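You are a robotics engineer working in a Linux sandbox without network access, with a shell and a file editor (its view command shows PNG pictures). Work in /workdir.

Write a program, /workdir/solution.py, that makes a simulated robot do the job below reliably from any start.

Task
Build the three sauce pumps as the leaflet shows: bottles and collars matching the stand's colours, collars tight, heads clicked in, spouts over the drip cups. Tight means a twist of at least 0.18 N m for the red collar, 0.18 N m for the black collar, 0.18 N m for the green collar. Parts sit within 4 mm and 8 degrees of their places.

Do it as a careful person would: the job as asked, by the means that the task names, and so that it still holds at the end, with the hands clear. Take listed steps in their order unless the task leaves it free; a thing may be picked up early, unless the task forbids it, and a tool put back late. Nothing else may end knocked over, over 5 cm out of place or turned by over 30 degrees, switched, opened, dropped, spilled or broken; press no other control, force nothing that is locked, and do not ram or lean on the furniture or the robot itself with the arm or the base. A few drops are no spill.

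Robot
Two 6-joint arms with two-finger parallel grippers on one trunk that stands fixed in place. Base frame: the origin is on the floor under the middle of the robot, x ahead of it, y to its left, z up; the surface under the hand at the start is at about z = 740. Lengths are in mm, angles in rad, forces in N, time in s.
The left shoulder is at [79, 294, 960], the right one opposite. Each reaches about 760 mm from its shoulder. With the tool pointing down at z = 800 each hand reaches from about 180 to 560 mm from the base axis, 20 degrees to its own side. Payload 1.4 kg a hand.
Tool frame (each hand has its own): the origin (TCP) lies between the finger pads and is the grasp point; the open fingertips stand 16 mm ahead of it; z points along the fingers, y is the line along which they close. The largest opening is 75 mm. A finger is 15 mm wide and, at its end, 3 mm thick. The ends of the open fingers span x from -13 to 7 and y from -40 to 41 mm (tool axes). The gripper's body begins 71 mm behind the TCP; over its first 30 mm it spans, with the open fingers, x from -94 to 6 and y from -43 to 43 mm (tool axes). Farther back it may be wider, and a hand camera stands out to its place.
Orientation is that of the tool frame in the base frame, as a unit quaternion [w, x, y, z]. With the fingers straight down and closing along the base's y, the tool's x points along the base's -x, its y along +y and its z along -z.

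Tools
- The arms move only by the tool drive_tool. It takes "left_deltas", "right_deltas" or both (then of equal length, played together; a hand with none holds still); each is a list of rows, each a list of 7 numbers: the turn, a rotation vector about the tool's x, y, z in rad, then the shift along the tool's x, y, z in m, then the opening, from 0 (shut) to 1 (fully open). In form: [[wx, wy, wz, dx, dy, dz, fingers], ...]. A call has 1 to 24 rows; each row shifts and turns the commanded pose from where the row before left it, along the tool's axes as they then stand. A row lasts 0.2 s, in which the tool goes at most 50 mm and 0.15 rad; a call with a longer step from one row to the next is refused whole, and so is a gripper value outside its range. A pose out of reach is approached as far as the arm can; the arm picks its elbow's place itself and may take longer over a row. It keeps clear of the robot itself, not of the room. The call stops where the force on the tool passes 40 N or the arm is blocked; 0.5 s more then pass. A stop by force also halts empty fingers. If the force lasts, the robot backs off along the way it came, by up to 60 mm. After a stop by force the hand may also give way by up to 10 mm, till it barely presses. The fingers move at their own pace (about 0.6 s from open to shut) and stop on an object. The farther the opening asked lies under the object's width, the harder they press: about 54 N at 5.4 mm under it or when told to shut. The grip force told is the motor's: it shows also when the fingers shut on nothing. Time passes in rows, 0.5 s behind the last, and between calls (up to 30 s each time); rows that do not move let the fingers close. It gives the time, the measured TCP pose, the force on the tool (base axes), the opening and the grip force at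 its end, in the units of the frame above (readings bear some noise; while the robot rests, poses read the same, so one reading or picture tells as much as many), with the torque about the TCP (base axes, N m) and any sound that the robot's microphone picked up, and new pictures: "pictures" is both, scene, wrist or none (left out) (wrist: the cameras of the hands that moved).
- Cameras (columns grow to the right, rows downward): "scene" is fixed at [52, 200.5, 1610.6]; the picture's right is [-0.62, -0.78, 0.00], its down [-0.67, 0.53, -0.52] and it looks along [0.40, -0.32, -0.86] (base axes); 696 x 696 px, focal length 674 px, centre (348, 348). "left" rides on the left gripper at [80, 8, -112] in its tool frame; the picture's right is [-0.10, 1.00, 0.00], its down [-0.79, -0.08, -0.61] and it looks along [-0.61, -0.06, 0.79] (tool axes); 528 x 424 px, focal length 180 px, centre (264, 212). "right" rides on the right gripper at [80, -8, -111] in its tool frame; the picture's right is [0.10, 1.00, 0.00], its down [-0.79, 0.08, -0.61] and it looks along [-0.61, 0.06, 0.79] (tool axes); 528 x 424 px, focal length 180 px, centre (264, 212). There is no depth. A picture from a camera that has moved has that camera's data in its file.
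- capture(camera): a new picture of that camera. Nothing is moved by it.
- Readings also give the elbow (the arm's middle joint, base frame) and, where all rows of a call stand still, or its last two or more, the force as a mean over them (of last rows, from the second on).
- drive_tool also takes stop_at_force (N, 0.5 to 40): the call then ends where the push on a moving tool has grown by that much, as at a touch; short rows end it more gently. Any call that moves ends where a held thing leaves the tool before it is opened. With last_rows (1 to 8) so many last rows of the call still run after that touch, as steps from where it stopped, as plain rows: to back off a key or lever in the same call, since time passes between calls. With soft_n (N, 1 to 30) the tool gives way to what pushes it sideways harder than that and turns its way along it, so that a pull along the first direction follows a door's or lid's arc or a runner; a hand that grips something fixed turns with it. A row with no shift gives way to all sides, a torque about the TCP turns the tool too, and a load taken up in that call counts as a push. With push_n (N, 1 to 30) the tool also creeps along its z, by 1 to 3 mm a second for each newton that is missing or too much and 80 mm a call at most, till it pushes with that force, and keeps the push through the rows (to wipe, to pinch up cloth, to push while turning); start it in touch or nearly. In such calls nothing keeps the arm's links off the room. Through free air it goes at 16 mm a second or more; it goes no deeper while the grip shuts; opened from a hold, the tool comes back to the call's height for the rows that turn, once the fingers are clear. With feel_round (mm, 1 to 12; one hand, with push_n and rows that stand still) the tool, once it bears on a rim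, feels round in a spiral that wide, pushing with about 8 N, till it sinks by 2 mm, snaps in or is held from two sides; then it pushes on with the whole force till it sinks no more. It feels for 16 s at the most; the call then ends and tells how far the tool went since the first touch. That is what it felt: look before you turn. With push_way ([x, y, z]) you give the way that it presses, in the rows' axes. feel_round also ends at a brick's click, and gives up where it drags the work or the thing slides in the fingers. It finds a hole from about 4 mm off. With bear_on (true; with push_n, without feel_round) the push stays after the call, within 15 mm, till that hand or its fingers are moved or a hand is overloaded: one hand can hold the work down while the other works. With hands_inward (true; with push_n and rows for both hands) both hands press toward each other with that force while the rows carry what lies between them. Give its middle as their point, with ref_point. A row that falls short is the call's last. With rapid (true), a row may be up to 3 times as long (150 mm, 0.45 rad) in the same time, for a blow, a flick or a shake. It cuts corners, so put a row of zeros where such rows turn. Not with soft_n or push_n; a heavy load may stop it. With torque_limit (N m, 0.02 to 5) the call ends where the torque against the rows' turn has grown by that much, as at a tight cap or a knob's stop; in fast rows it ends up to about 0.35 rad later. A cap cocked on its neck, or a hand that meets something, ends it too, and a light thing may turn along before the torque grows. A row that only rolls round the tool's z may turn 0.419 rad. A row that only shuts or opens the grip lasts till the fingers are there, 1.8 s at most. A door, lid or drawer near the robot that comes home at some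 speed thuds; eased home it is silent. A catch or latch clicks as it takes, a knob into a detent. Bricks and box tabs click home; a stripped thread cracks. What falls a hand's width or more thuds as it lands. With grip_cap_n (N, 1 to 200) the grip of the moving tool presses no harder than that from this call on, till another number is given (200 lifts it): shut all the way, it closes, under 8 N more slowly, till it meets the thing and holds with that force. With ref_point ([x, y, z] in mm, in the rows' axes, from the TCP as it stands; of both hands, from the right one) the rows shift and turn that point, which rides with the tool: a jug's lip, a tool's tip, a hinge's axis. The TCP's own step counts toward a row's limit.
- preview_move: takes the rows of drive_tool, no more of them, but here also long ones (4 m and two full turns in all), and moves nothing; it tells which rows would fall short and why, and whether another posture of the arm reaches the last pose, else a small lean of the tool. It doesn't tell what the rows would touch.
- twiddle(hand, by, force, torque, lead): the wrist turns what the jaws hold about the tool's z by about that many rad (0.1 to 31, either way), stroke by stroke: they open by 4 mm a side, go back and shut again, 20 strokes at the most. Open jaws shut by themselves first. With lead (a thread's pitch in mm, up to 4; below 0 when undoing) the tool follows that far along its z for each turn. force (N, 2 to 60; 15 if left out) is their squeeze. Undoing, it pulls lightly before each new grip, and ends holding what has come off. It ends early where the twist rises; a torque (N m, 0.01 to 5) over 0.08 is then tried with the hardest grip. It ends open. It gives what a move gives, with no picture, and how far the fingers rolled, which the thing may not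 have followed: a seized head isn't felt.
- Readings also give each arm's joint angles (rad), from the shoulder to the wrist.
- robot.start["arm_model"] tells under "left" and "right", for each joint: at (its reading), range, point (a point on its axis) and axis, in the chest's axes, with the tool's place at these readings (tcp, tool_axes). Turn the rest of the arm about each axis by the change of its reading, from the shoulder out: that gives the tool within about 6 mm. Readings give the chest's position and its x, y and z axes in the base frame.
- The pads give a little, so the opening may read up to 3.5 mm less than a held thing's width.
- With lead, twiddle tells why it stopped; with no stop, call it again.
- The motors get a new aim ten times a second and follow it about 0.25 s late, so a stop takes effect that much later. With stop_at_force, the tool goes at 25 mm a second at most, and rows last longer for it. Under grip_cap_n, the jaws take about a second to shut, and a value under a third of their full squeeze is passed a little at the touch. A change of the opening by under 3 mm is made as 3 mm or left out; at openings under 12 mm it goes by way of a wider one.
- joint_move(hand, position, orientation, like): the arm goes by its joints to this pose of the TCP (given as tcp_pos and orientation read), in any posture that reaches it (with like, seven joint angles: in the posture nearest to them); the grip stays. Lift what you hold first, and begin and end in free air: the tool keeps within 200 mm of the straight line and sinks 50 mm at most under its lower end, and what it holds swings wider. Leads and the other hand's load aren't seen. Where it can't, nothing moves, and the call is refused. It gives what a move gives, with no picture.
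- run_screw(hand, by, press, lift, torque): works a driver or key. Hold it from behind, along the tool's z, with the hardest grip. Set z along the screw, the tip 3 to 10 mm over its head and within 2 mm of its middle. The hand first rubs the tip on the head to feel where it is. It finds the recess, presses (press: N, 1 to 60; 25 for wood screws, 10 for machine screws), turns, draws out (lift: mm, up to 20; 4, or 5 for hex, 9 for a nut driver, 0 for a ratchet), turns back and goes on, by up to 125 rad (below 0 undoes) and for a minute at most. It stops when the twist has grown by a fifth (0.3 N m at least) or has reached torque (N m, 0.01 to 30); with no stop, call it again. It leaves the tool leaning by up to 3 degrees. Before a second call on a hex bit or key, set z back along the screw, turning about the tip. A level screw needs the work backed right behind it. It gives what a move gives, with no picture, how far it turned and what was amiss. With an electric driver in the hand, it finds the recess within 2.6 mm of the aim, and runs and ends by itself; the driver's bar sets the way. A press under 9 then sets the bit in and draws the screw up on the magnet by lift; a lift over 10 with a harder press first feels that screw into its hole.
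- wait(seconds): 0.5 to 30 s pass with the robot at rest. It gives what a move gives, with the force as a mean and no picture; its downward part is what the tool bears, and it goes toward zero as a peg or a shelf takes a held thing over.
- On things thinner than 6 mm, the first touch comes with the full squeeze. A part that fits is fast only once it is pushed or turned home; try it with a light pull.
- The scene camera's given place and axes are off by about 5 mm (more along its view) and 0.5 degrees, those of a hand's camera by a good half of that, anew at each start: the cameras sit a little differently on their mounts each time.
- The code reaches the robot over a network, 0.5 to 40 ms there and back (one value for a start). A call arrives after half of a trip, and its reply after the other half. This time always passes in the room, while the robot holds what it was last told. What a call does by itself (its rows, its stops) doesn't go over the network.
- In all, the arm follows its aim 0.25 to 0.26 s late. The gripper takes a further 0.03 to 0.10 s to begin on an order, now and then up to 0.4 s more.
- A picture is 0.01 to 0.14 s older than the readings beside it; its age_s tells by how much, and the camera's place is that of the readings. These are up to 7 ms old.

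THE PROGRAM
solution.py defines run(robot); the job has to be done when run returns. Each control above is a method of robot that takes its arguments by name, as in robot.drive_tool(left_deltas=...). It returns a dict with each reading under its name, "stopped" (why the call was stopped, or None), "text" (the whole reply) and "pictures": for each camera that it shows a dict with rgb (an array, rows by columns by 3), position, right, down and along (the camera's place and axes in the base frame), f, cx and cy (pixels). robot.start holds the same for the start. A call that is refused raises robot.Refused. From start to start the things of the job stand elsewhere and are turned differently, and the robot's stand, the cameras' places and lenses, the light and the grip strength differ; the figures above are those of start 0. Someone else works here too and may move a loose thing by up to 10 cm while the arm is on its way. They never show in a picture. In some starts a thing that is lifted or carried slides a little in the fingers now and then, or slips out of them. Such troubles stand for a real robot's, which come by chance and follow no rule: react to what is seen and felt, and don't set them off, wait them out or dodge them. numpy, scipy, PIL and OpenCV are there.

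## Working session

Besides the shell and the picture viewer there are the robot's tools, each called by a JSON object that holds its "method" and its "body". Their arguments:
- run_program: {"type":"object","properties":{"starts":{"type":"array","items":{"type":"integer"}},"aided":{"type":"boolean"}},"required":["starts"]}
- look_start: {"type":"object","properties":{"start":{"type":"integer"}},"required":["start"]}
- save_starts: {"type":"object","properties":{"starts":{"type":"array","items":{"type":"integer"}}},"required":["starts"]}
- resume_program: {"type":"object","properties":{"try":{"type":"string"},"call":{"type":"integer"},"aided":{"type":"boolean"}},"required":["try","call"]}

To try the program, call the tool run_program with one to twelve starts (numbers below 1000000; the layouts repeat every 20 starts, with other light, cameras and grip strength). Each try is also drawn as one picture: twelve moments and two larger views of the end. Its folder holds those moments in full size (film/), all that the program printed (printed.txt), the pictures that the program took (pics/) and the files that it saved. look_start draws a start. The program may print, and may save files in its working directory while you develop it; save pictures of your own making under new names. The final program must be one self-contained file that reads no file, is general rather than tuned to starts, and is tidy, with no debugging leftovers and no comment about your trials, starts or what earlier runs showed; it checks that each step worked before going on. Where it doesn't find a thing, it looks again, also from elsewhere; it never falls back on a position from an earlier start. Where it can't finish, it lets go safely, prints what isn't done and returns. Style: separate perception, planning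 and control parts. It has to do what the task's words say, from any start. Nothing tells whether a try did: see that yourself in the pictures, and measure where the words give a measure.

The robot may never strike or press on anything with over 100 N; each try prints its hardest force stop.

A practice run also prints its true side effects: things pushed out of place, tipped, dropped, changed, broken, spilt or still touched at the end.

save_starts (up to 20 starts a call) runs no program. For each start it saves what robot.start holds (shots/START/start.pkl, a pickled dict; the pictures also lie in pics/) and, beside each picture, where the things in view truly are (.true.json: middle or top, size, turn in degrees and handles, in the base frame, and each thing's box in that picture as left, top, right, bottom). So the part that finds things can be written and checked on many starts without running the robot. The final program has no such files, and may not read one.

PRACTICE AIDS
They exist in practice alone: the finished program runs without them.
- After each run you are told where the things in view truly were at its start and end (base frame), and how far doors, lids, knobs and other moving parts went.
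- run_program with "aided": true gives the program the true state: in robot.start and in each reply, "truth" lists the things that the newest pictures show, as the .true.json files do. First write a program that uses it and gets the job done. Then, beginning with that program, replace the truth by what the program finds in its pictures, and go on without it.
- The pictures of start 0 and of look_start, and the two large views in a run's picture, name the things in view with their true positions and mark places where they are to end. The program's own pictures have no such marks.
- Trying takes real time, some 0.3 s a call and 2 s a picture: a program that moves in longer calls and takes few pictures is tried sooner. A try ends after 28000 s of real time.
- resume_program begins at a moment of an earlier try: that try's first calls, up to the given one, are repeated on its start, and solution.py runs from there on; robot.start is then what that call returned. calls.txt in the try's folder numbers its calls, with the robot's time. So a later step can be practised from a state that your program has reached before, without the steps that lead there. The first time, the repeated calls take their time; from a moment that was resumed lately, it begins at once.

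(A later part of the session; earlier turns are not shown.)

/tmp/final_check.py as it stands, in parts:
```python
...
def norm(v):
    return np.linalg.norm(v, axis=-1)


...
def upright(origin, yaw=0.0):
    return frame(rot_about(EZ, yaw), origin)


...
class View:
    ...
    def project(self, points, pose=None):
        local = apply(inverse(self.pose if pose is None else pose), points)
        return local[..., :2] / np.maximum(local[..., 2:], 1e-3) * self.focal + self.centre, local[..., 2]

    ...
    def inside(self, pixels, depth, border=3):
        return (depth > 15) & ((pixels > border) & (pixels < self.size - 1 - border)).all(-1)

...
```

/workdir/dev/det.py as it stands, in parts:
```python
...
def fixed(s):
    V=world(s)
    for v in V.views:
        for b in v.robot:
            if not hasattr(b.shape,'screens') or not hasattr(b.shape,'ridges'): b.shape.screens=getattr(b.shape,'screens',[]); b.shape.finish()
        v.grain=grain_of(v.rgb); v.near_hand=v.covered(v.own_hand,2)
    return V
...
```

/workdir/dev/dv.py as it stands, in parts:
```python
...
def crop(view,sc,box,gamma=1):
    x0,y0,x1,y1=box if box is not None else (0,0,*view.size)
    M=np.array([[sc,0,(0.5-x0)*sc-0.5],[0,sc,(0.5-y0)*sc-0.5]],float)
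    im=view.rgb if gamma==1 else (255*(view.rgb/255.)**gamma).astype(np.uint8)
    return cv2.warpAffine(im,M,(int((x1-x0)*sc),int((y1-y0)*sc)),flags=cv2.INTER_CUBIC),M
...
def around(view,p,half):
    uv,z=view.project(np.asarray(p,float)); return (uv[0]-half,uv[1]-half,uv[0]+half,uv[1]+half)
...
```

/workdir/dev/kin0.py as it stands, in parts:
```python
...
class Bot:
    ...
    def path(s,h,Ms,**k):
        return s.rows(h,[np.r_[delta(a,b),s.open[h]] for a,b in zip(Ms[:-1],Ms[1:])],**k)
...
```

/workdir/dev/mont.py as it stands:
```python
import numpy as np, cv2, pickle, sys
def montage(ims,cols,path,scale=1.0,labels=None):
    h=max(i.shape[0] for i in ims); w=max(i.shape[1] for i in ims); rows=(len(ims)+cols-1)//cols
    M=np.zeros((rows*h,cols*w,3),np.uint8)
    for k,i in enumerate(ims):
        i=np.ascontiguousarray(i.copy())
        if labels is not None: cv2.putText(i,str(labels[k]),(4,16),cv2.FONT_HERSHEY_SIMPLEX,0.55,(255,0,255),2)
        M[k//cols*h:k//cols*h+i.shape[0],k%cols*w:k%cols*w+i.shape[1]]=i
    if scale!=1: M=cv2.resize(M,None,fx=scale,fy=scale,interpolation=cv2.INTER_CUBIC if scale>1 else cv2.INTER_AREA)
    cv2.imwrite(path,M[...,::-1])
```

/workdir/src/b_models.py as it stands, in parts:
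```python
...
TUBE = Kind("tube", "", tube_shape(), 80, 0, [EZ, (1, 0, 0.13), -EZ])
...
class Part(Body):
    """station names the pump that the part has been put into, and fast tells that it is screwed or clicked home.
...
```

View /workdir/runs/045_start97/film.png

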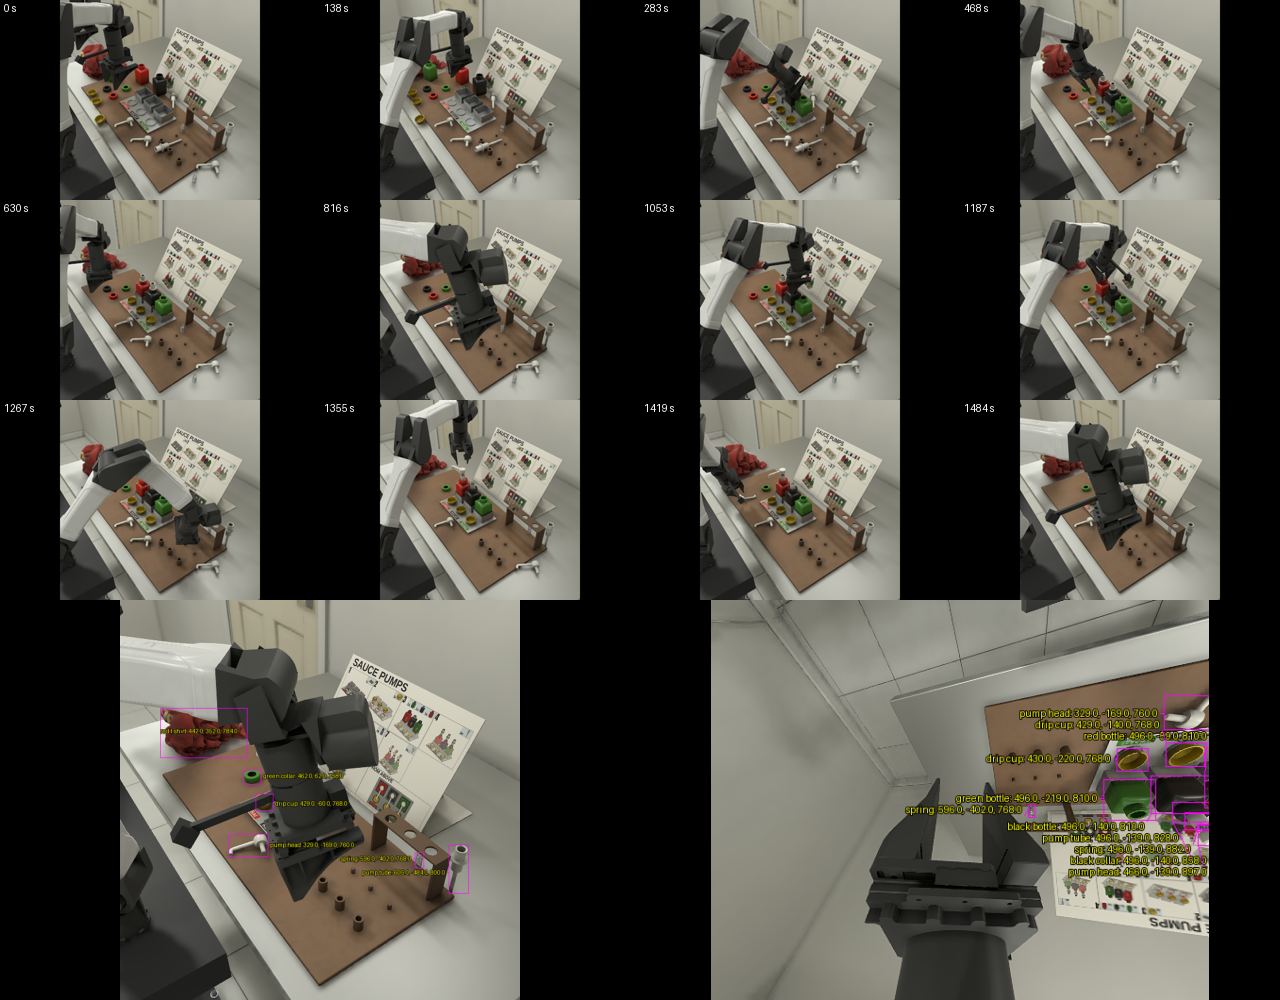

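```bash
cd /workdir && cat dev/det.py; cat dev/dv.py; ls cache | head -80 | tr '\n' ' '; cat src/d_vision.py
```

```text
from plan import *
from cache import world
from dv import truth
np.set_printoptions(precision=2,suppress=True,linewidth=200)
def fixed(s):
    V=world(s)
    for v in V.views:
        for b in v.robot:
            if not hasattr(b.shape,'screens') or not hasattr(b.shape,'ridges'): b.shape.screens=getattr(b.shape,'screens',[]); b.shape.finish()
        v.grain=grain_of(v.rgb); v.near_hand=v.covered(v.own_hand,2)
    return V
def run(s):
    V=fixed(s); W=World(V.base_pose); W.arms=V.arms; views=V.views[1:]; W.obstacles=[find_leaflet(V.views)]; T=truth(s); out=[]; t0=time.time()
    find_missing(W,views,WORK_LOW,WORK_HIGH,['bottle']); W.obstacles+=find_heaps(W,V.views,ROOM_LOW,ROOM_HIGH); find_missing(W,views,WORK_LOW,WORK_HIGH)
    for k in set(W.missing()): out.append(f'{s:2d} MISSING {k}; rejected '+'; '.join(f'{p.kind} {p.middle.round(0)} {p.debug[0]:.2f} {p.debug[1]:.2f}' for p in [p for p in W.rejected if p.kind.material==k.material][:3]))
    for p in W.parts:
        c=[x for x in T if p.kind.name.split()[-1] in x['name'] and p.kind.colour in x['name']]
        x=min(c,key=lambda x:norm(x['centre']-p.middle)) if c else None
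        tilt=np.degrees(angle_between(p.pose[:3,2],EZ)); err=norm(x['centre']-p.middle) if x else 99
        if p.kind==SPRING: tilt=min(tilt,180-tilt)
        if (err<3 and abs(tilt-x['tilt'])<6) or (err>40 and p.debug[0]>1.6 and (len(c)<3 and p.kind.colour=='' or not c)): continue
        out.append(f"{s:2d} {str(p.kind):13s} {p.middle.round(0)} tilt {tilt:4.0f} | err {err:5.1f} tilt {x['tilt'] if x else -1:3d} of {len(c)} | merit {p.debug[0]:.2f} sup {p.debug[1]:.2f} n {p.debug[2]}")
    pickle.dump([(str(p.kind),p.pose) for p in W.parts]+[('obstacles',W.obstacles)],open(f'/workdir/cache/p{s}.pkl','wb'))
    return '\n'.join(out)
if __name__=='__main__':
    from multiprocessing import Pool
    with Pool(2) as PP:
        for o in PP.imap(run,[int(a) for a in sys.argv[1:]] or range(20)): o and print(o,flush=True)
"dev helpers"
import sys; sys.path+=['/workdir/src','/workdir/dev'] if any('/snap/' in p for p in sys.path) else []; sys.path[:0]=[] if '/workdir/src' in sys.path else ['/workdir/src','/workdir/dev']
import pickle,time,json,glob,os
from d_vision import *
from mont import montage
np.set_printoptions(precision=2,suppress=True,linewidth=200)
OFFS=pickle.load(open('/workdir/dev/g3.pkl','rb'))[1]
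def board0(s): return np.array([490+OFFS[s%20][0],-190+OFFS[s%20][1],750.])
def start(s): return pickle.load(open(f'/workdir/shots/{s}/start.pkl','rb'))
def crop(view,sc,box,gamma=1):
    x0,y0,x1,y1=box if box is not None else (0,0,*view.size)
    M=np.array([[sc,0,(0.5-x0)*sc-0.5],[0,sc,(0.5-y0)*sc-0.5]],float)
    im=view.rgb if gamma==1 else (255*(view.rgb/255.)**gamma).astype(np.uint8)
    return cv2.warpAffine(im,M,(int((x1-x0)*sc),int((y1-y0)*sc)),flags=cv2.INTER_CUBIC),M
def draw(view,bodies,scene,sc=2,box=None,col=(0,255,255),gamma=1,r=16):
    im,M=crop(view,sc,box,gamma)
    if bodies:
        e=Edges(view,bodies,scene)
        for p,t in zip(e.pixels@M[:,:2].T+M[:,2],e.telling): cv2.circle(im,tuple((p*16).round().astype(int)),r,col if t else (255,0,255),-1,cv2.LINE_AA,4)
    return im
def around(view,p,half):
    uv,z=view.project(np.asarray(p,float)); return (uv[0]-half,uv[1]-half,uv[0]+half,uv[1]+half)
def truth(s):
    th={}
    for c in ['scene','left','right']:
        for t in json.load(open(f'/workdir/shots/{s%20}/pics/000_{c}.true.json'))['things']: th[(t['name'],tuple(t['centre']))]=t
    return [dict(t,centre=np.array(t['centre'])-board0(s)) for t in th.values()]
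def read_pose(r,h):
    o=r[h+'_orientation']; return frame(Rotation.from_quat([o[1],o[2],o[3],o[0]]).as_matrix(),r[h+'_tcp_pos'])
def read_joints(r,h): return np.delete(r[h+'_joint angles'],2)
SIDE={'left':1,'right':-1}
body.pkl p0.pkl p1.pkl p10.pkl p11.pkl p12.pkl p13.pkl p14.pkl p15.pkl p16.pkl p17.pkl p18.pkl p19.pkl p2.pkl p3.pkl p4.pkl p5.pkl p6.pkl p7.pkl p8.pkl p9.pkl plan.txt springs0.pkl springs1.pkl w0.pkl w1.pkl w10.pkl w11.pkl w12.pkl w13.pkl w14.pkl w15.pkl w16.pkl w17.pkl w18.pkl w19.pkl w2.pkl w3.pkl w4.pkl w5.pkl w6.pkl w7.pkl w8.pkl w9.pkl from c_kinematics import *

# ======================================================================================================================
# Perception: pictures, and fitting models to their edges
# ======================================================================================================================

OPPONENTS = np.array([[1 / 3, 1 / 3, 1 / 3], [1, -1, 0], [0.5, 0.5, -1]], np.float32)
PALETTE = np.array([(150, 150, 150), (125, 92, 70), (190, 40, 35), (70, 145, 55), (45, 43, 42), (185, 150, 40),
                    (205, 205, 198), (150, 150, 150), (205, 203, 192), (0, 0, 0)]) @ OPPONENTS.T


def contrast_tables():
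    """For each pair of materials: the change of colour and grain to look for, and how much the opposite change counts."""
    count = len(PALETTE)
    change, opposite = np.zeros((count, count, 4)), np.zeros((count, count))
    for a, b in itertools.product(range(UNKNOWN), repeat=2):
        d = PALETTE[a] - PALETTE[b]
        if norm(d[1:]) > 15:
            brightness = 0.0 if {a, b} & {GREY, COIL} else 0.5 if BLACK in (a, b) else 0.15
            change[a, b, :3] = unit(d * (brightness, 1, 1))
        elif COIL in (a, b):
            change[a, b, 0] = 0.2 * np.sign(d[0])
        elif abs(d[0]) > 30:
            change[a, b, 0], opposite[a, b] = 0.6 * np.sign(d[0]), 0.5 * (abs(d[0]) < 80)
        else:
            change[a, b, 0], opposite[a, b] = 0.4, 1
        change[a, b, 3] = 0.8 * (int(a == COIL) - int(b == COIL))
    return change, opposite


EDGE_CHANGE, EDGE_OPPOSITE = contrast_tables()


def white_balance(rgb):
    pixels, gain = rgb[::4, ::4].reshape(-1, 3).astype(np.float32), np.ones(3)
    for tolerance in (0.25, 0.12, 0.06):
        balanced = pixels * gain
        level = balanced.mean(1)
        grey = (np.ptp(balanced, axis=1) < tolerance * level) & (level > 80) & (pixels.max(1) < 245)
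        if grey.sum() > 50:
            gain = gain / np.median(balanced[grey] / level[grey, None], 0)
    return gain.astype(np.float32)


def grain_of(rgb):
    """Per pixel: the depth of fine lines and specks, such as a coil shows. A plain edge has none."""
    grey, disc = cv2.cvtColor(rgb, cv2.COLOR_RGB2GRAY), cv2.getStructuringElement(cv2.MORPH_ELLIPSE, (5, 5))
    return cv2.morphologyEx(grey, cv2.MORPH_CLOSE, disc) - cv2.morphologyEx(grey, cv2.MORPH_OPEN, disc)


def picture_pose(picture):
    """Where a picture says that its camera is, in the robot's base frame."""
    u, _, vt = np.linalg.svd(np.c_[picture["right"], picture["down"], picture["along"]])
    return frame(u @ vt, picture["position"])


class View:
    """A picture, its camera's pose, and the parts of the robot that may stand in it."""

    def __init__(self, picture, pose, riders=(), others=()):
        self.rgb, self.pose = np.asarray(picture["rgb"], np.uint8), pose
        self.focal, self.centre = picture["f"], np.array([picture["cx"], picture["cy"]]) - 0.5
        self.size = np.array(self.rgb.shape[1::-1])
        self.gain = white_balance(self.rgb)
        self.riders, self.others = list(riders), list(others)
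        self.grain = grain_of(self.rgb)
        self.near_hand = self.covered(self.own_hand, 2)

    @property
    def eye(self):
        return self.pose[:3, 3]

    @property
    def own_hand(self):
        """riders are given in the camera's frame and go with it; others stand in the room."""
        return [Body(b.shape, self.pose @ b.pose) for b in self.riders]

    @property
    def robot(self):
        return self.own_hand + self.others

    def balanced(self):
        return self.rgb * self.gain

    def project(self, points, pose=None):
        local = apply(inverse(self.pose if pose is None else pose), points)
        return local[..., :2] / np.maximum(local[..., 2:], 1e-3) * self.focal + self.centre, local[..., 2]

    def rays(self, pixels):
        return np.c_[(pixels - self.centre) / self.focal, np.ones(len(pixels))] @ self.pose[:3, :3].T

    def inside(self, pixels, depth, border=3):
        return (depth > 15) & ((pixels > border) & (pixels < self.size - 1 - border)).all(-1)

    def colours(self, pixels):
        """Brightness, red against green, yellow against blue and grain at a table of places."""
        low = np.clip(pixels.min((0, 1)).astype(int) - 3, 0, self.size - 2)
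        high = np.clip(pixels.max((0, 1)).astype(int) + 5, low + 2, self.size)
        window = slice(low[1], high[1]), slice(low[0], high[0])
        patch = np.dstack([cv2.transform(self.rgb[window].astype(np.float32), OPPONENTS * self.gain), self.grain[window]])
        return sample(cv2.GaussianBlur(patch, (0, 0), 0.6), pixels - low, cv2.INTER_CUBIC)

    def covered(self, bodies, grow=0):
        """Mask of the pixels in which these bodies stand."""
        mask = np.zeros(self.rgb.shape[:2], np.uint8)
        for body in bodies:
            for solid in body.shape.solids:
                local = in_front(apply(inverse(self.pose) @ body.pose, solid.corners))
                if len(local) > 2:
                    pixels = np.clip(local[:, :2] / local[:, 2:] * self.focal + self.centre, -1e4, 1e4)
                    cv2.fillConvexPoly(mask, cv2.convexHull(np.round(pixels * 4).astype(np.int32)), 1, shift=2)
        return cv2.dilate(mask, np.ones((2 * grow + 1,) * 2, np.uint8)) > 0


def in_front(corners, near=10.0):
    """The corners of a convex solid in a camera's frame, cut off just before the lens."""
    front, back = corners[corners[:, 2] >= near], corners[corners[:, 2] < near]
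    a, b = front[:, None], back[None]
    return np.vstack([front, (a + (b - a) * (a[..., 2:] - near) / (a[..., 2:] - b[..., 2:])).reshape(-1, 3)])


def sample(image, pixels, how=cv2.INTER_LINEAR):
    """The image's values at a table of places."""
    return cv2.remap(image, pixels.astype(np.float32), None, how, borderMode=cv2.BORDER_REPLICATE)


def edge_points(body, eye):
    """Points on a body's edges and outlines, their directions, and which of them exist from this eye."""
    edges = body.shape.edges
    points, directions = apply(body.pose, edges[:, :3]), edges[:, 3:6] @ body.pose[:3, :3].T
    rod = edges[:, 6] > 0
    found = [(points[~rod], directions[~rod], np.ones((~rod).sum(), bool))]
    middle, axis, radius, slope = points[rod], directions[rod], edges[rod, 6:7], edges[rod, 7:8]
    height = np.sum((eye - middle) * axis, -1, keepdims=True)
    toward = eye - middle - height * axis
    cosine = np.clip((radius + slope * height) / np.maximum(norm(toward)[:, None], 1e-6), -1, 1)
    for side in (1, -1):
        outward = cosine * unit(toward) + side * np.sqrt(1 - cosine ** 2) * np.cross(axis, unit(toward))
        found.append((middle + radius * outward, unit(axis + slope * outward), np.abs(cosine[:, 0]) < 0.97))
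    return [np.concatenate(column) for column in zip(*found)]


class Edges:
    """The edge samples of some bodies that a view should show, with the materials on either side of them."""

    def __init__(self, view, bodies, scene):
        points, directions, exists = map(np.concatenate, zip(*[edge_points(b, view.eye) for b in bodies]))
        pixels, depth = view.project(points)
        index = np.flatnonzero(exists & view.inside(pixels, depth))
        index = index[~view.near_hand[tuple(np.round(pixels[index, ::-1]).astype(int).T)]]
        cells = np.floor(np.c_[pixels[index] / 2.5, points[index] / 12]) @ (1, 1e3, 1e6, 1e8, 1e10)
        index = index[np.unique(cells, return_index=True)[1]]
        points, pixels, depth = points[index], pixels[index], depth[index]
        tangents = unit(view.project(points + 0.5 * directions[index])[0] - pixels)
        normals = tangents[:, ::-1] * (-1, 1)
        aside = normals * np.maximum(0.8, 0.6 * view.focal / depth)[:, None]
        hit, material, _ = first_hits(list(scene) + view.robot, view.eye,
                                      view.rays(np.vstack([pixels, pixels + aside, pixels - aside])),
                                      np.repeat([0.5, 0, 0], len(pixels)))
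        sides = material.reshape(3, -1)[1:].T
        seen = (hit[:len(pixels)] > depth - 1) & (sides != UNKNOWN).all(1)
        self.view, self.index, self.sides = view, index[seen], sides[seen]
        self.points, self.pixels, self.normals = points[seen], pixels[seen], normals[seen]
        self.telling = self.sides[:, 0] != self.sides[:, 1]

    def __len__(self):
        return len(self.points)

    def search(self, reach):
        """Offsets along each normal at which the picture has an edge of the right kind, and its strength there."""
        steps = np.arange(-reach - 1, reach + 1.01, 0.5)
        if not len(self):
            return np.zeros((2, 0, len(steps) - 4))
        lines = self.pixels[:, None] + steps[:, None] * self.normals[:, None]
        tangents = (self.normals[:, ::-1] * (1, -1))[:, None]
        profile = self.view.colours(np.vstack([lines - tangents, lines, lines + tangents]))
        profile = profile.reshape(3, len(self), len(steps), -1).mean(0)
        rise = np.einsum("ntc,nc->nt", profile[:, 2:] - profile[:, :-2], EDGE_CHANGE[tuple(self.sides.T)])
        rise = np.maximum(rise, -rise * EDGE_OPPOSITE[tuple(self.sides.T)][:, None])
        before, here, after = rise[:, :-2], rise[:, 1:-1], rise[:, 2:]
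        peak = (here > before) & (here >= after) & (here > 0)
        offsets = steps[2:-2] + 0.25 * peak * (before - after) / np.minimum(before - 2 * here + after, -1e-6)
        return offsets, here * peak * np.where(self.telling, 1, 0.5)[:, None]

    def jacobian(self, pivot):
        """How far each sample goes along its normal for a small turn about the pivot and a shift of its body."""
        local = apply(inverse(self.view.pose), self.points)
        slope = np.c_[self.normals, -np.sum(self.normals * local[:, :2], -1) / local[:, 2]]
        slope = slope * self.view.focal / local[:, 2:] @ self.view.pose[:3, :3].T
        return np.c_[np.cross(self.points - pivot, slope), slope]


def match(offsets, strengths, expected, width):
    """For each sample: the way to the best edge near where it is expected, and how well that agrees (0 to 1)."""
    agreement = strengths ** 2 / (strengths ** 2 + 25) * np.exp(-0.5 * ((offsets - expected[:, None]) / width) ** 2)
    best = (np.arange(len(offsets)), (agreement * np.sqrt(strengths)).argmax(1))
    return offsets[best] - expected, agreement[best]


@dataclass
class Fit:
    pose: np.ndarray
    information: np.ndarray
    count: int = 0
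    support: float = 0.0

    @property
    def usable(self):
        return self.support > 0.2 and self.count > 8

    @property
    def good(self):
        return self.support > 0.25 and self.count > 15

    @property
    def merit(self):
        """Unlike the support, this gains nothing from edges being hidden."""
        return self.count * (self.support - 0.3)


def fit_pose(pose, pivot_in_pose, covariance, measure, widths):
    """Moves a pose from its guess till edges agree. measure(pose, pivot) gives pairs of Edges and their Jacobian."""
    guess, prior = pose, np.linalg.inv(covariance)
    fit = Fit(pose, np.zeros((6, 6)))
    for width in widths:
        pivot = apply(pose, pivot_in_pose)
        pairs = [(edges, jacobian) for edges, jacobian in measure(pose, pivot) if len(edges)]
        if not pairs:
            break
        offsets, strengths = map(np.concatenate, zip(*[edges.search(np.ceil(2.5 * width)) for edges, _ in pairs]))
        jacobian, telling = np.vstack([j for _, j in pairs]), np.concatenate([edges.telling for edges, _ in pairs])
        drift, step = pose_step(guess @ shift(pivot_in_pose), pose @ shift(pivot_in_pose)), np.zeros(6)
        for _ in range(6):
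            miss, agreement = match(offsets, strengths, jacobian @ step, width)
            weights = agreement * (telling | (width < 2.5)) / width ** 2
            information = jacobian.T @ (jacobian * weights[:, None])
            step = step + np.linalg.solve(information + prior, jacobian.T @ (weights * miss) - prior @ (drift + step))
        pose = step_pose(pose, step, pivot)
        fit = Fit(pose, information, int(telling.sum()), agreement[telling].sum() / max(telling.sum(), 1))
    return fit


def spread(turn, way):
    return np.diag(np.repeat([turn, way], 3) ** 2.0)


def fit_camera(view, landmarks, scene, covariance, widths, pivot=np.zeros(3)):
    """Corrects a view's pose by the edges of things whose places are known."""
    def measure(pose, about):
        view.pose = pose
        edges = Edges(view, landmarks, scene)
        return [(edges, -edges.jacobian(about))]

    fit = fit_pose(view.pose, pivot, covariance, measure, widths)
    view.pose = fit.pose
    return fit


def fit_body(views, body, scene, covariance, widths, pivot=None, along=()):
    """The pose near the body's at which its edges agree best with the views.

    scene holds the other bodies, and along those that move as one with it.
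    """
    def measure(pose, about):
        trials = [Body(b.shape, pose @ inverse(body.pose) @ b.pose) for b in (body, *along)]
        found = [Edges(view, trials, list(scene) + trials) for view in views]
        return [(edges, edges.jacobian(about)) for edges in found]

    return fit_pose(body.pose, body.shape.centre if pivot is None else pivot, covariance, measure, widths)


def brownness(view):
    """Per pixel, from -1 to 1: whether it has the board's colour; 0 where the robot stands."""
    red, green, blue = cv2.split(cv2.GaussianBlur(view.balanced(), (0, 0), 1.0) + 3)
    warm, yellow = np.log(red / green), np.log(green / blue)
    brown = (warm > 0.14) & (warm < 0.55) & (yellow > 0.1) & (yellow < 0.55)
    return np.where(view.covered(view.robot, 2), 0, np.where(brown, 1, -1)).astype(np.float32)


def board_probes():
    """Points on and around the board, and whether they are brown (1) or not (-1)."""
    x, y = np.meshgrid(np.arange(-210.0, 211, 20), np.arange(-410.0, 411, 20))
    on_board = (np.abs(x) < BOARD_HALF[0]) & (np.abs(y) < BOARD_HALF[1])
    on_stand = (x > -55) & (x < 95) & (np.abs(y) < 125)
    points = np.stack([x, y, np.where(on_stand, PLATE_Z, 0)], -1).reshape(-1, 3)
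    return points, np.where(on_board & ~on_stand, 1.0, -1.0).ravel()


def board_agreement(view, brown, poses):
    """For each of these camera poses: how well the brown in the picture lies where the board would."""
    points, sign = board_probes()
    pixels, depth = view.project(points, poses)
    value = sample(brown, pixels) * view.inside(pixels, depth, 0)
    return np.where(sign > 0, np.where(value < 0, 0.6 * value, value), -np.maximum(value, 0)).sum(-1)


def search_camera(view, covariance, pivot=np.zeros(3)):
    """Brings a view's pose near to the truth when its guess may be far off."""
    random = np.random.default_rng(0)
    brown = cv2.GaussianBlur(brownness(view), (0, 0), 1.5)
    anchor, prior = view.pose @ shift(pivot), np.linalg.inv(covariance)
    mean, scatter = np.zeros(6), covariance
    for _ in range(7):
        steps = np.vstack([mean, random.multivariate_normal(mean, scatter, 250)])
        poses = frame(rot(steps[:, :3]) @ anchor[:3, :3], anchor[:3, 3] + steps[:, 3:]) @ shift(-pivot)
        score = board_agreement(view, brown, poses) - 1.5 * np.einsum("ni,ij,nj->n", steps, prior, steps)
        best = np.argsort(-score)[:20]
        mean, scatter = steps[best].mean(0), 1.3 * np.cov(steps[best].T) + 0.002 * covariance
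    view.pose = poses[best[0]]


def find_board(view):
    """The robot's base frame as seen from the board, from a view whose pose is given in the base frame."""
    brown = cv2.GaussianBlur(brownness(view), (0, 0), 3)
    best = np.array([480.0, -100.0, 0.0])
    for reach, count in (((240, 360, 0.6), (13, 19, 7)), ((40, 40, 0.15), (9, 9, 7)), ((10, 10, 0.04), (7, 7, 7))):
        grid = np.stack(np.meshgrid(*[np.linspace(-r, r, n) for r, n in zip(reach, count)]), -1).reshape(-1, 3) + best
        bases = inverse(upright(np.c_[grid[:, :2], np.full(len(grid), BOARD_IN_BASE_Z)], grid[:, 2]))
        score = np.concatenate([board_agreement(view, brown, part @ view.pose) for part in np.array_split(bases, 8)])
        best, base = grid[score.argmax()], bases[score.argmax()]
    return base
```

```bash
cd /workdir && cat src/b_models.py | sed -n 1,215p; cat > /tmp/t1.py <<'E'
import sys; sys.path[:0]=['/workdir/dev']
from det import *
from dv import draw,around,crop
from mont import montage
import inspect
print(inspect.getsource(montage))
for s,mid in ((17,(165,-344,50)),(3,(160,-309,8))):
    V=fixed(s); ims=[]
    tube=Part(TUBE,upright((mid[0],mid[1],-10)))
    for v in sorted(V.views,key=lambda v:norm(v.eye-mid)/v.focal):
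        uv,z=v.project(np.array(mid,float))
        if v.inside(uv,z,10): ims.append(crop(v,300/(2*90*v.focal/z),around(v,mid,90*v.focal/z))[0][:299,:299])
    montage(ims[:12],6,f'/workdir/pics/m{s}.png') if 0 else None
    rows=[np.hstack((ims+[0*ims[0]]*12)[k*6:k*6+6]) for k in range(2)]
    cv2.imwrite(f'/workdir/pics/m{s}.png',np.vstack(rows)[...,::-1])
E
python /tmp/t1.py
```

```text
from a_geometry import *

# ======================================================================================================================
# Models. All poses from here on are in the board's frame: its origin is the middle of the board's top.
# ======================================================================================================================

GREY, BROWN, RED, GREEN, BLACK, YELLOW, WHITE, COIL, PAPER, UNKNOWN = range(10)
COLOURS = {"red": RED, "black": BLACK, "green": GREEN}

BOARD_IN_BASE_Z, TABLE_Z, BOARD_HALF = 750.0, -10.0, np.array([159.2, 359.2])
PLATE_Z, POCKET_X, POCKET_TOP, RING_X = 7.5, 55.3, 43.8, -11.0
STATION_Y = {"red": 80.0, "black": 0.0, "green": -80.0}
HOLDER_YS = (-200.0, -255.0, -310.0)
PEG_X, PEG_TOP, SOCKET_X, SOCKET_TOP, RACK_X, RACK_TOP = 35.4, 12.3, -39.6, 25.2, 125.0, 99.5

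CUP_HEIGHT, CUP_RADIUS = 20.0, 22.3
BOTTLE_HALF, BOTTLE_HEIGHT, NECK_RADIUS = 27.4, 104.0, 16.2
TUBE_HEIGHT, TUBE_RADIUS, BORE_RADIUS, FLANGE_Z, FLANGE_TOP = 119.4, 10.4, 7.5, 93.0, 95.0
COLLAR_HEIGHT, COLLAR_RADIUS, COLLAR_HOLE, COLLAR_CEILING = 16.0, 20.5, 11.0, 14.0
SPRING_HEIGHT, SPRING_RADIUS = 36.0, 6.85
STEM_HEIGHT, STEM_RADIUS, HEAD_HEIGHT, KNOB_RADIUS = 27.0, 4.75, 44.5, 14.0
SPOUT_ROOT, SPOUT_BEND, SPOUT_END = np.array([[0, 0, 38.0], [66, 0, 36.4], [67, 0, 23.4]])
SPOUT_RADIUS = 4.1

LEAFLET_HALF, LEAFLET_LENGTH, LEAFLET_LEAN = 210.0, 300.0, 30 * DEG
MAX_OPENING, FINGERTIP = 75.0, 16.0


def rectangle(x0, x1, y0, y1, z):
    return np.array([[x0, y0, z], [x1, y0, z], [x1, y1, z], [x0, y1, z]], float)


def on_axis(z):
    return np.array([0.0, 0.0, z])


def board_shape():
    (x, y), shape = BOARD_HALF, Shape(BROWN)
    shape.box((-x, -y, TABLE_Z + 2.9), (x, y, 0))
    shape.outline(rectangle(-x, x, -y, y, -1), (54, 120)).outline(rectangle(-x, x, -y, y, TABLE_Z + 2.9), (54, 120))
    return shape.finish()


def stand_shape():
    plate = rectangle(-55.2, 94.7, -124.6, 124.6, PLATE_Z)
    shape = Shape(BROWN).hull(plate * (1, 1, 0), plate - 0.1 * EZ)
    shape.of(GREY).hull(plate - 0.2 * EZ, plate).outline(plate, (22, 36))
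    for colour, y in STATION_Y.items():
        outer, inner = (rectangle(POCKET_X - h, POCKET_X + h, y - h, y + h, POCKET_TOP) for h in (31.8, 30.0))
        shape.of(GREY).outline(outer, (8,)).circle((RING_X, y, PLATE_Z + 3), 22, 14)
        for k in range(4):
            top = np.vstack([outer[[k - 1, k]], inner[[k - 1, k]]])
            shape.hull(top, top * (1, 1, 0)).line(outer[k], (*outer[k, :2], PLATE_Z), 5)
        label = rectangle(-51.7, -37.7, y - 29.7, y + 29.7, PLATE_Z + 0.05)
        shape.of(COLOURS[colour]).hull(label, label - 0.2 * EZ).outline(label, (4, 12))
    return shape.finish()


def holders_shape():
    """The pegs and sockets in which springs and heads may stand."""
    shape = Shape(BROWN)
    for y in HOLDER_YS:
        peg, socket = np.array([[PEG_X, y, 0], [SOCKET_X, y, 0]])
        shape.of(BROWN).rod(peg, peg + PEG_TOP * EZ, 4.3, count=2).circle(peg + PEG_TOP * EZ, 4.3, 6)
        top = socket + SOCKET_TOP * EZ
        shape.rod(socket, top, 9.2, count=4).circle(top, 9.2, 10).circle(socket, 9.2, 8)
        shape.of(BLACK).rod(top - EZ, top + 0.05 * EZ, 5).circle(top, 5, 10)
    return shape.finish()


def rack_shape():
    shape, y = Shape(BROWN), HOLDER_YS[1]
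    outer = rectangle(RACK_X - 19.8, RACK_X + 19.8, y - 84.3, y + 84.3, RACK_TOP)
    inner = rectangle(RACK_X - 19.8, RACK_X + 19.8, y - 80.3, y + 80.3, RACK_TOP - 3)
    shape.hull(outer, outer - 3 * EZ).outline(outer, (7, 22)).outline(inner, (7, 22))
    for side in (slice(0, 2), slice(2, 4)):
        top = np.vstack([outer[side], inner[side]])
        shape.hull(top, top * (1, 1, 0))
        for corner in top:
            shape.line(corner, corner * (1, 1, 0), 12)
    for y in HOLDER_YS:
        hole = np.array([RACK_X - 0.5, y, RACK_TOP])
        shape.of(GREY).rod(hole - EZ, hole + 0.05 * EZ, 10.9).circle(hole, 10.9, 12)
    return shape.finish()


def leaflet_face(u, v):
    """Points of the leaflet's face in its own frame; u runs from -1 to 1 to the right, v from 0 to 1 upward."""
    u, v = np.broadcast_arrays(np.asarray(u, float), np.asarray(v, float))
    length = v * LEAFLET_LENGTH
    return np.stack([length * np.sin(LEAFLET_LEAN), -u * LEAFLET_HALF, length * np.cos(LEAFLET_LEAN) + 5], -1)


def leaflet_shape():
    face = leaflet_face([-1, 1, 1, -1], [0, 0, 1, 1])
    return Shape(PAPER).hull(face, face + EX).outline(face, (60, 44)).finish()


def with_bore(shape, height, radius, count, material=BLACK):
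    return shape.circle(on_axis(height), radius, count).of(material).rod(on_axis(height - 1), on_axis(height + 0.05),
                                                                          radius).finish()


def cup_shape():
    shape = Shape(YELLOW).rod(on_axis(0), on_axis(CUP_HEIGHT), 17.6, CUP_RADIUS, 5)
    return shape.circle(on_axis(CUP_HEIGHT), CUP_RADIUS, 36).circle(on_axis(0), 17.6, 28).finish()


def bottle_shape(material):
    def section(z):
        return [(a * (BOTTLE_HALF - 2.4 * k), b * (BOTTLE_HALF - 2.4 * (1 - k)), z)
                for a, b, k in itertools.product((1, -1), (1, -1), (0, 1))]

    shape, flat = Shape(material), BOTTLE_HALF - 4
    shape.hull(section(0), section(80), circle_points(on_axis(87), EZ, NECK_RADIUS, 8)[0])
    for a, b in itertools.product((flat, -flat), repeat=2):
        shape.rod((a, b, 4), (a, b, 77), 4, count=12, solid=False)
    for z, side in itertools.product((0, 80), (BOTTLE_HALF, -BOTTLE_HALF)):
        shape.line((-flat, side, z), (flat, side, z), 8).line((side, -flat, z), (side, flat, z), 8)
    shape.rod(on_axis(87), on_axis(BOTTLE_HEIGHT), NECK_RADIUS, count=5).circle(on_axis(BOTTLE_HEIGHT), NECK_RADIUS, 24)
    return with_bore(shape, BOTTLE_HEIGHT, 10.75, 20)


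def tube_shape():
    shape = Shape(WHITE).rod(on_axis(0), on_axis(58), 4, count=14).circle(on_axis(0), 3.7, 8)
    shape.rod(on_axis(58), on_axis(67), 4, TUBE_RADIUS, 3).rod(on_axis(67), on_axis(FLANGE_Z), TUBE_RADIUS, count=8)
    shape.rod(on_axis(FLANGE_Z), on_axis(FLANGE_TOP), 16.1)
    shape.circle(on_axis(FLANGE_Z), 16.1, 20).circle(on_axis(FLANGE_TOP), 16.1, 20)
    shape.rod(on_axis(FLANGE_TOP), on_axis(TUBE_HEIGHT), TUBE_RADIUS, count=7)
    return with_bore(shape.circle(on_axis(TUBE_HEIGHT), TUBE_RADIUS, 28), TUBE_HEIGHT, BORE_RADIUS, 24, GREY)


def collar_shape(material):
    shape = Shape(material).rod(on_axis(0), on_axis(COLLAR_HEIGHT), COLLAR_RADIUS, count=4)
    shape.circle(on_axis(15.3), 20.2, 36).circle(on_axis(0.7), 20.2, 28)
    shape.circle(on_axis(0), 17.5, 20).circle(on_axis(COLLAR_HEIGHT), COLLAR_HOLE, 28)
    return shape.hollow([(COLLAR_HOLE, COLLAR_HEIGHT), (19.5, COLLAR_HEIGHT), (20.2, 15.3), (20.2, 0.7), (19.5, 0),
                         (17.5, 0), (COLLAR_HOLE, COLLAR_CEILING)]).finish()


def spring_shape():
    shape = Shape(COIL).rod(on_axis(0), on_axis(SPRING_HEIGHT), SPRING_RADIUS, count=10)
    return shape.circle(on_axis(0.4), SPRING_RADIUS, 24).circle(on_axis(SPRING_HEIGHT - 0.4), SPRING_RADIUS, 24).finish()


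def head_shape():
    shape = Shape(WHITE).rod(on_axis(0), on_axis(STEM_HEIGHT), STEM_RADIUS, count=8).circle(on_axis(0.2), 4.3, 8)
    shape.rod(on_axis(STEM_HEIGHT), on_axis(HEAD_HEIGHT), KNOB_RADIUS, count=5)
    shape.circle(on_axis(STEM_HEIGHT), 13.4, 24).circle(on_axis(HEAD_HEIGHT), 13, 24)
    out, down = SPOUT_BEND - SPOUT_ROOT, SPOUT_END - SPOUT_BEND
    shape.rod(SPOUT_ROOT, SPOUT_BEND + 2 * EX, SPOUT_RADIUS).rod(SPOUT_BEND, SPOUT_END, SPOUT_RADIUS)
    shape.rod(SPOUT_ROOT + 0.25 * out, SPOUT_ROOT + 0.93 * out, SPOUT_RADIUS, count=14, solid=False)
    shape.rod(SPOUT_BEND + 0.3 * down, SPOUT_END, SPOUT_RADIUS, count=3, solid=False)
    return shape.circle(SPOUT_END, SPOUT_RADIUS, 8, down).finish()


class Kind:
    """A kind of part. anchor is the middle of its thickest place and turns its symmetry about z (0: round).

    rests lists the directions of its own frame that point up when it lies still on a level top.
    """

    def __init__(self, name, colour, shape, anchor, turns, rests):
        self.name, self.colour, self.shape, self.anchor, self.turns = name, colour, shape, on_axis(anchor), turns
        self.rests, self.material = unit(rests), shape.solids[0].material
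        self.stands = name in ("drip cup", "bottle", "collar")
        self.thickness = max(-solid.distance(self.anchor[None])[0] for solid in shape.solids)
        self.skin = shape.skin(float(np.clip(self.thickness / 2, 4, 9)))
        self.corners = shape.corners[ConvexHull(shape.corners).vertices]
        step, random = float(np.clip(self.thickness / 3, 2.5, 8)), np.random.default_rng(0)
        grid = np.mgrid[tuple(slice(a - 12, b + 12, step) for a, b in zip(shape.corners.min(0), shape.corners.max(0)))]
        grid = random.permutation(grid.reshape(3, -1).T)
        depth = shape.distance(grid, 12)
        kept = random.random(len(grid)) < np.where(depth < -4, 0.3, 1)
        self.core, self.halo = grid[(depth < -1) & kept][:140], grid[(depth > 3) & (depth < 8)][:100]

    def __str__(self):
        return f"{self.colour} {self.name}".strip()

    def nearest_rest(self, poses):
        """For each pose: the one of rests that is nearest to pointing up, as a direction in the outer frame."""
        azimuth = heading(poses[..., 2, :3])
        if self.turns:
            azimuth = azimuth - wrap(azimuth, 2 * np.pi / self.turns)
        ups = self.rests @ np.swapaxes(poses[..., :3, :3] @ rot_about(EZ, azimuth), -1, -2)
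        return np.take_along_axis(ups, ups[..., 2:].argmax(-2)[..., None], -2)[..., 0, :]

    def hover(self, poses):
        """How far above the ground the part's lowest point is."""
        corners = apply(poses, self.corners)
        return (corners[..., 2] - ground(corners)).min(-1)


def ground(points):
    x, y = points[..., 0], points[..., 1]
    on_board = (np.abs(x) < BOARD_HALF[0]) & (np.abs(y) < BOARD_HALF[1])
    return np.where((x > -55.2) & (x < 94.7) & (np.abs(y) < 124.6), PLATE_Z, np.where(on_board, 0, TABLE_Z))


CUP = Kind("drip cup", "", cup_shape(), CUP_HEIGHT / 2, 0, [EZ, -EZ])
BOTTLES = {colour: Kind("bottle", colour, bottle_shape(material), 44, 4, [EZ, EX])
           for colour, material in COLOURS.items()}
TUBE = Kind("tube", "", tube_shape(), 80, 0, [EZ, (1, 0, 0.13), -EZ])
COLLARS = {colour: Kind("collar", colour, collar_shape(material), COLLAR_HEIGHT / 2, 0, [EZ, EX, -EZ])
           for colour, material in COLOURS.items()}
SPRING = Kind("spring", "", spring_shape(), SPRING_HEIGHT / 2, 0, [EZ, EX, -EZ])
HEAD = Kind("head", "", head_shape(), (STEM_HEIGHT + HEAD_HEIGHT) / 2, 1, [EZ, (-0.15, 1, 0), (-0.15, -1, 0), -EZ])


KIT = [BOTTLES["green"], BOTTLES["red"], BOTTLES["black"], *COLLARS.values()] + 3 * [CUP, TUBE, HEAD, SPRING]


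class Part(Body):
    """station names the pump that the part has been put into, and fast tells that it is screwed or clicked home.

def montage(ims,cols,path,scale=1.0,labels=None):
    h=max(i.shape[0] for i in ims); w=max(i.shape[1] for i in ims); rows=(len(ims)+cols-1)//cols
    M=np.zeros((rows*h,cols*w,3),np.uint8)
    for k,i in enumerate(ims):
        i=np.ascontiguousarray(i.copy())
        if labels is not None: cv2.putText(i,str(labels[k]),(4,16),cv2.FONT_HERSHEY_SIMPLEX,0.55,(255,0,255),2)
        M[k//cols*h:k//cols*h+i.shape[0],k%cols*w:k%cols*w+i.shape[1]]=i
    if scale!=1: M=cv2.resize(M,None,fx=scale,fy=scale,interpolation=cv2.INTER_CUBIC if scale>1 else cv2.INTER_AREA)
    cv2.imwrite(path,M[...,::-1])
```

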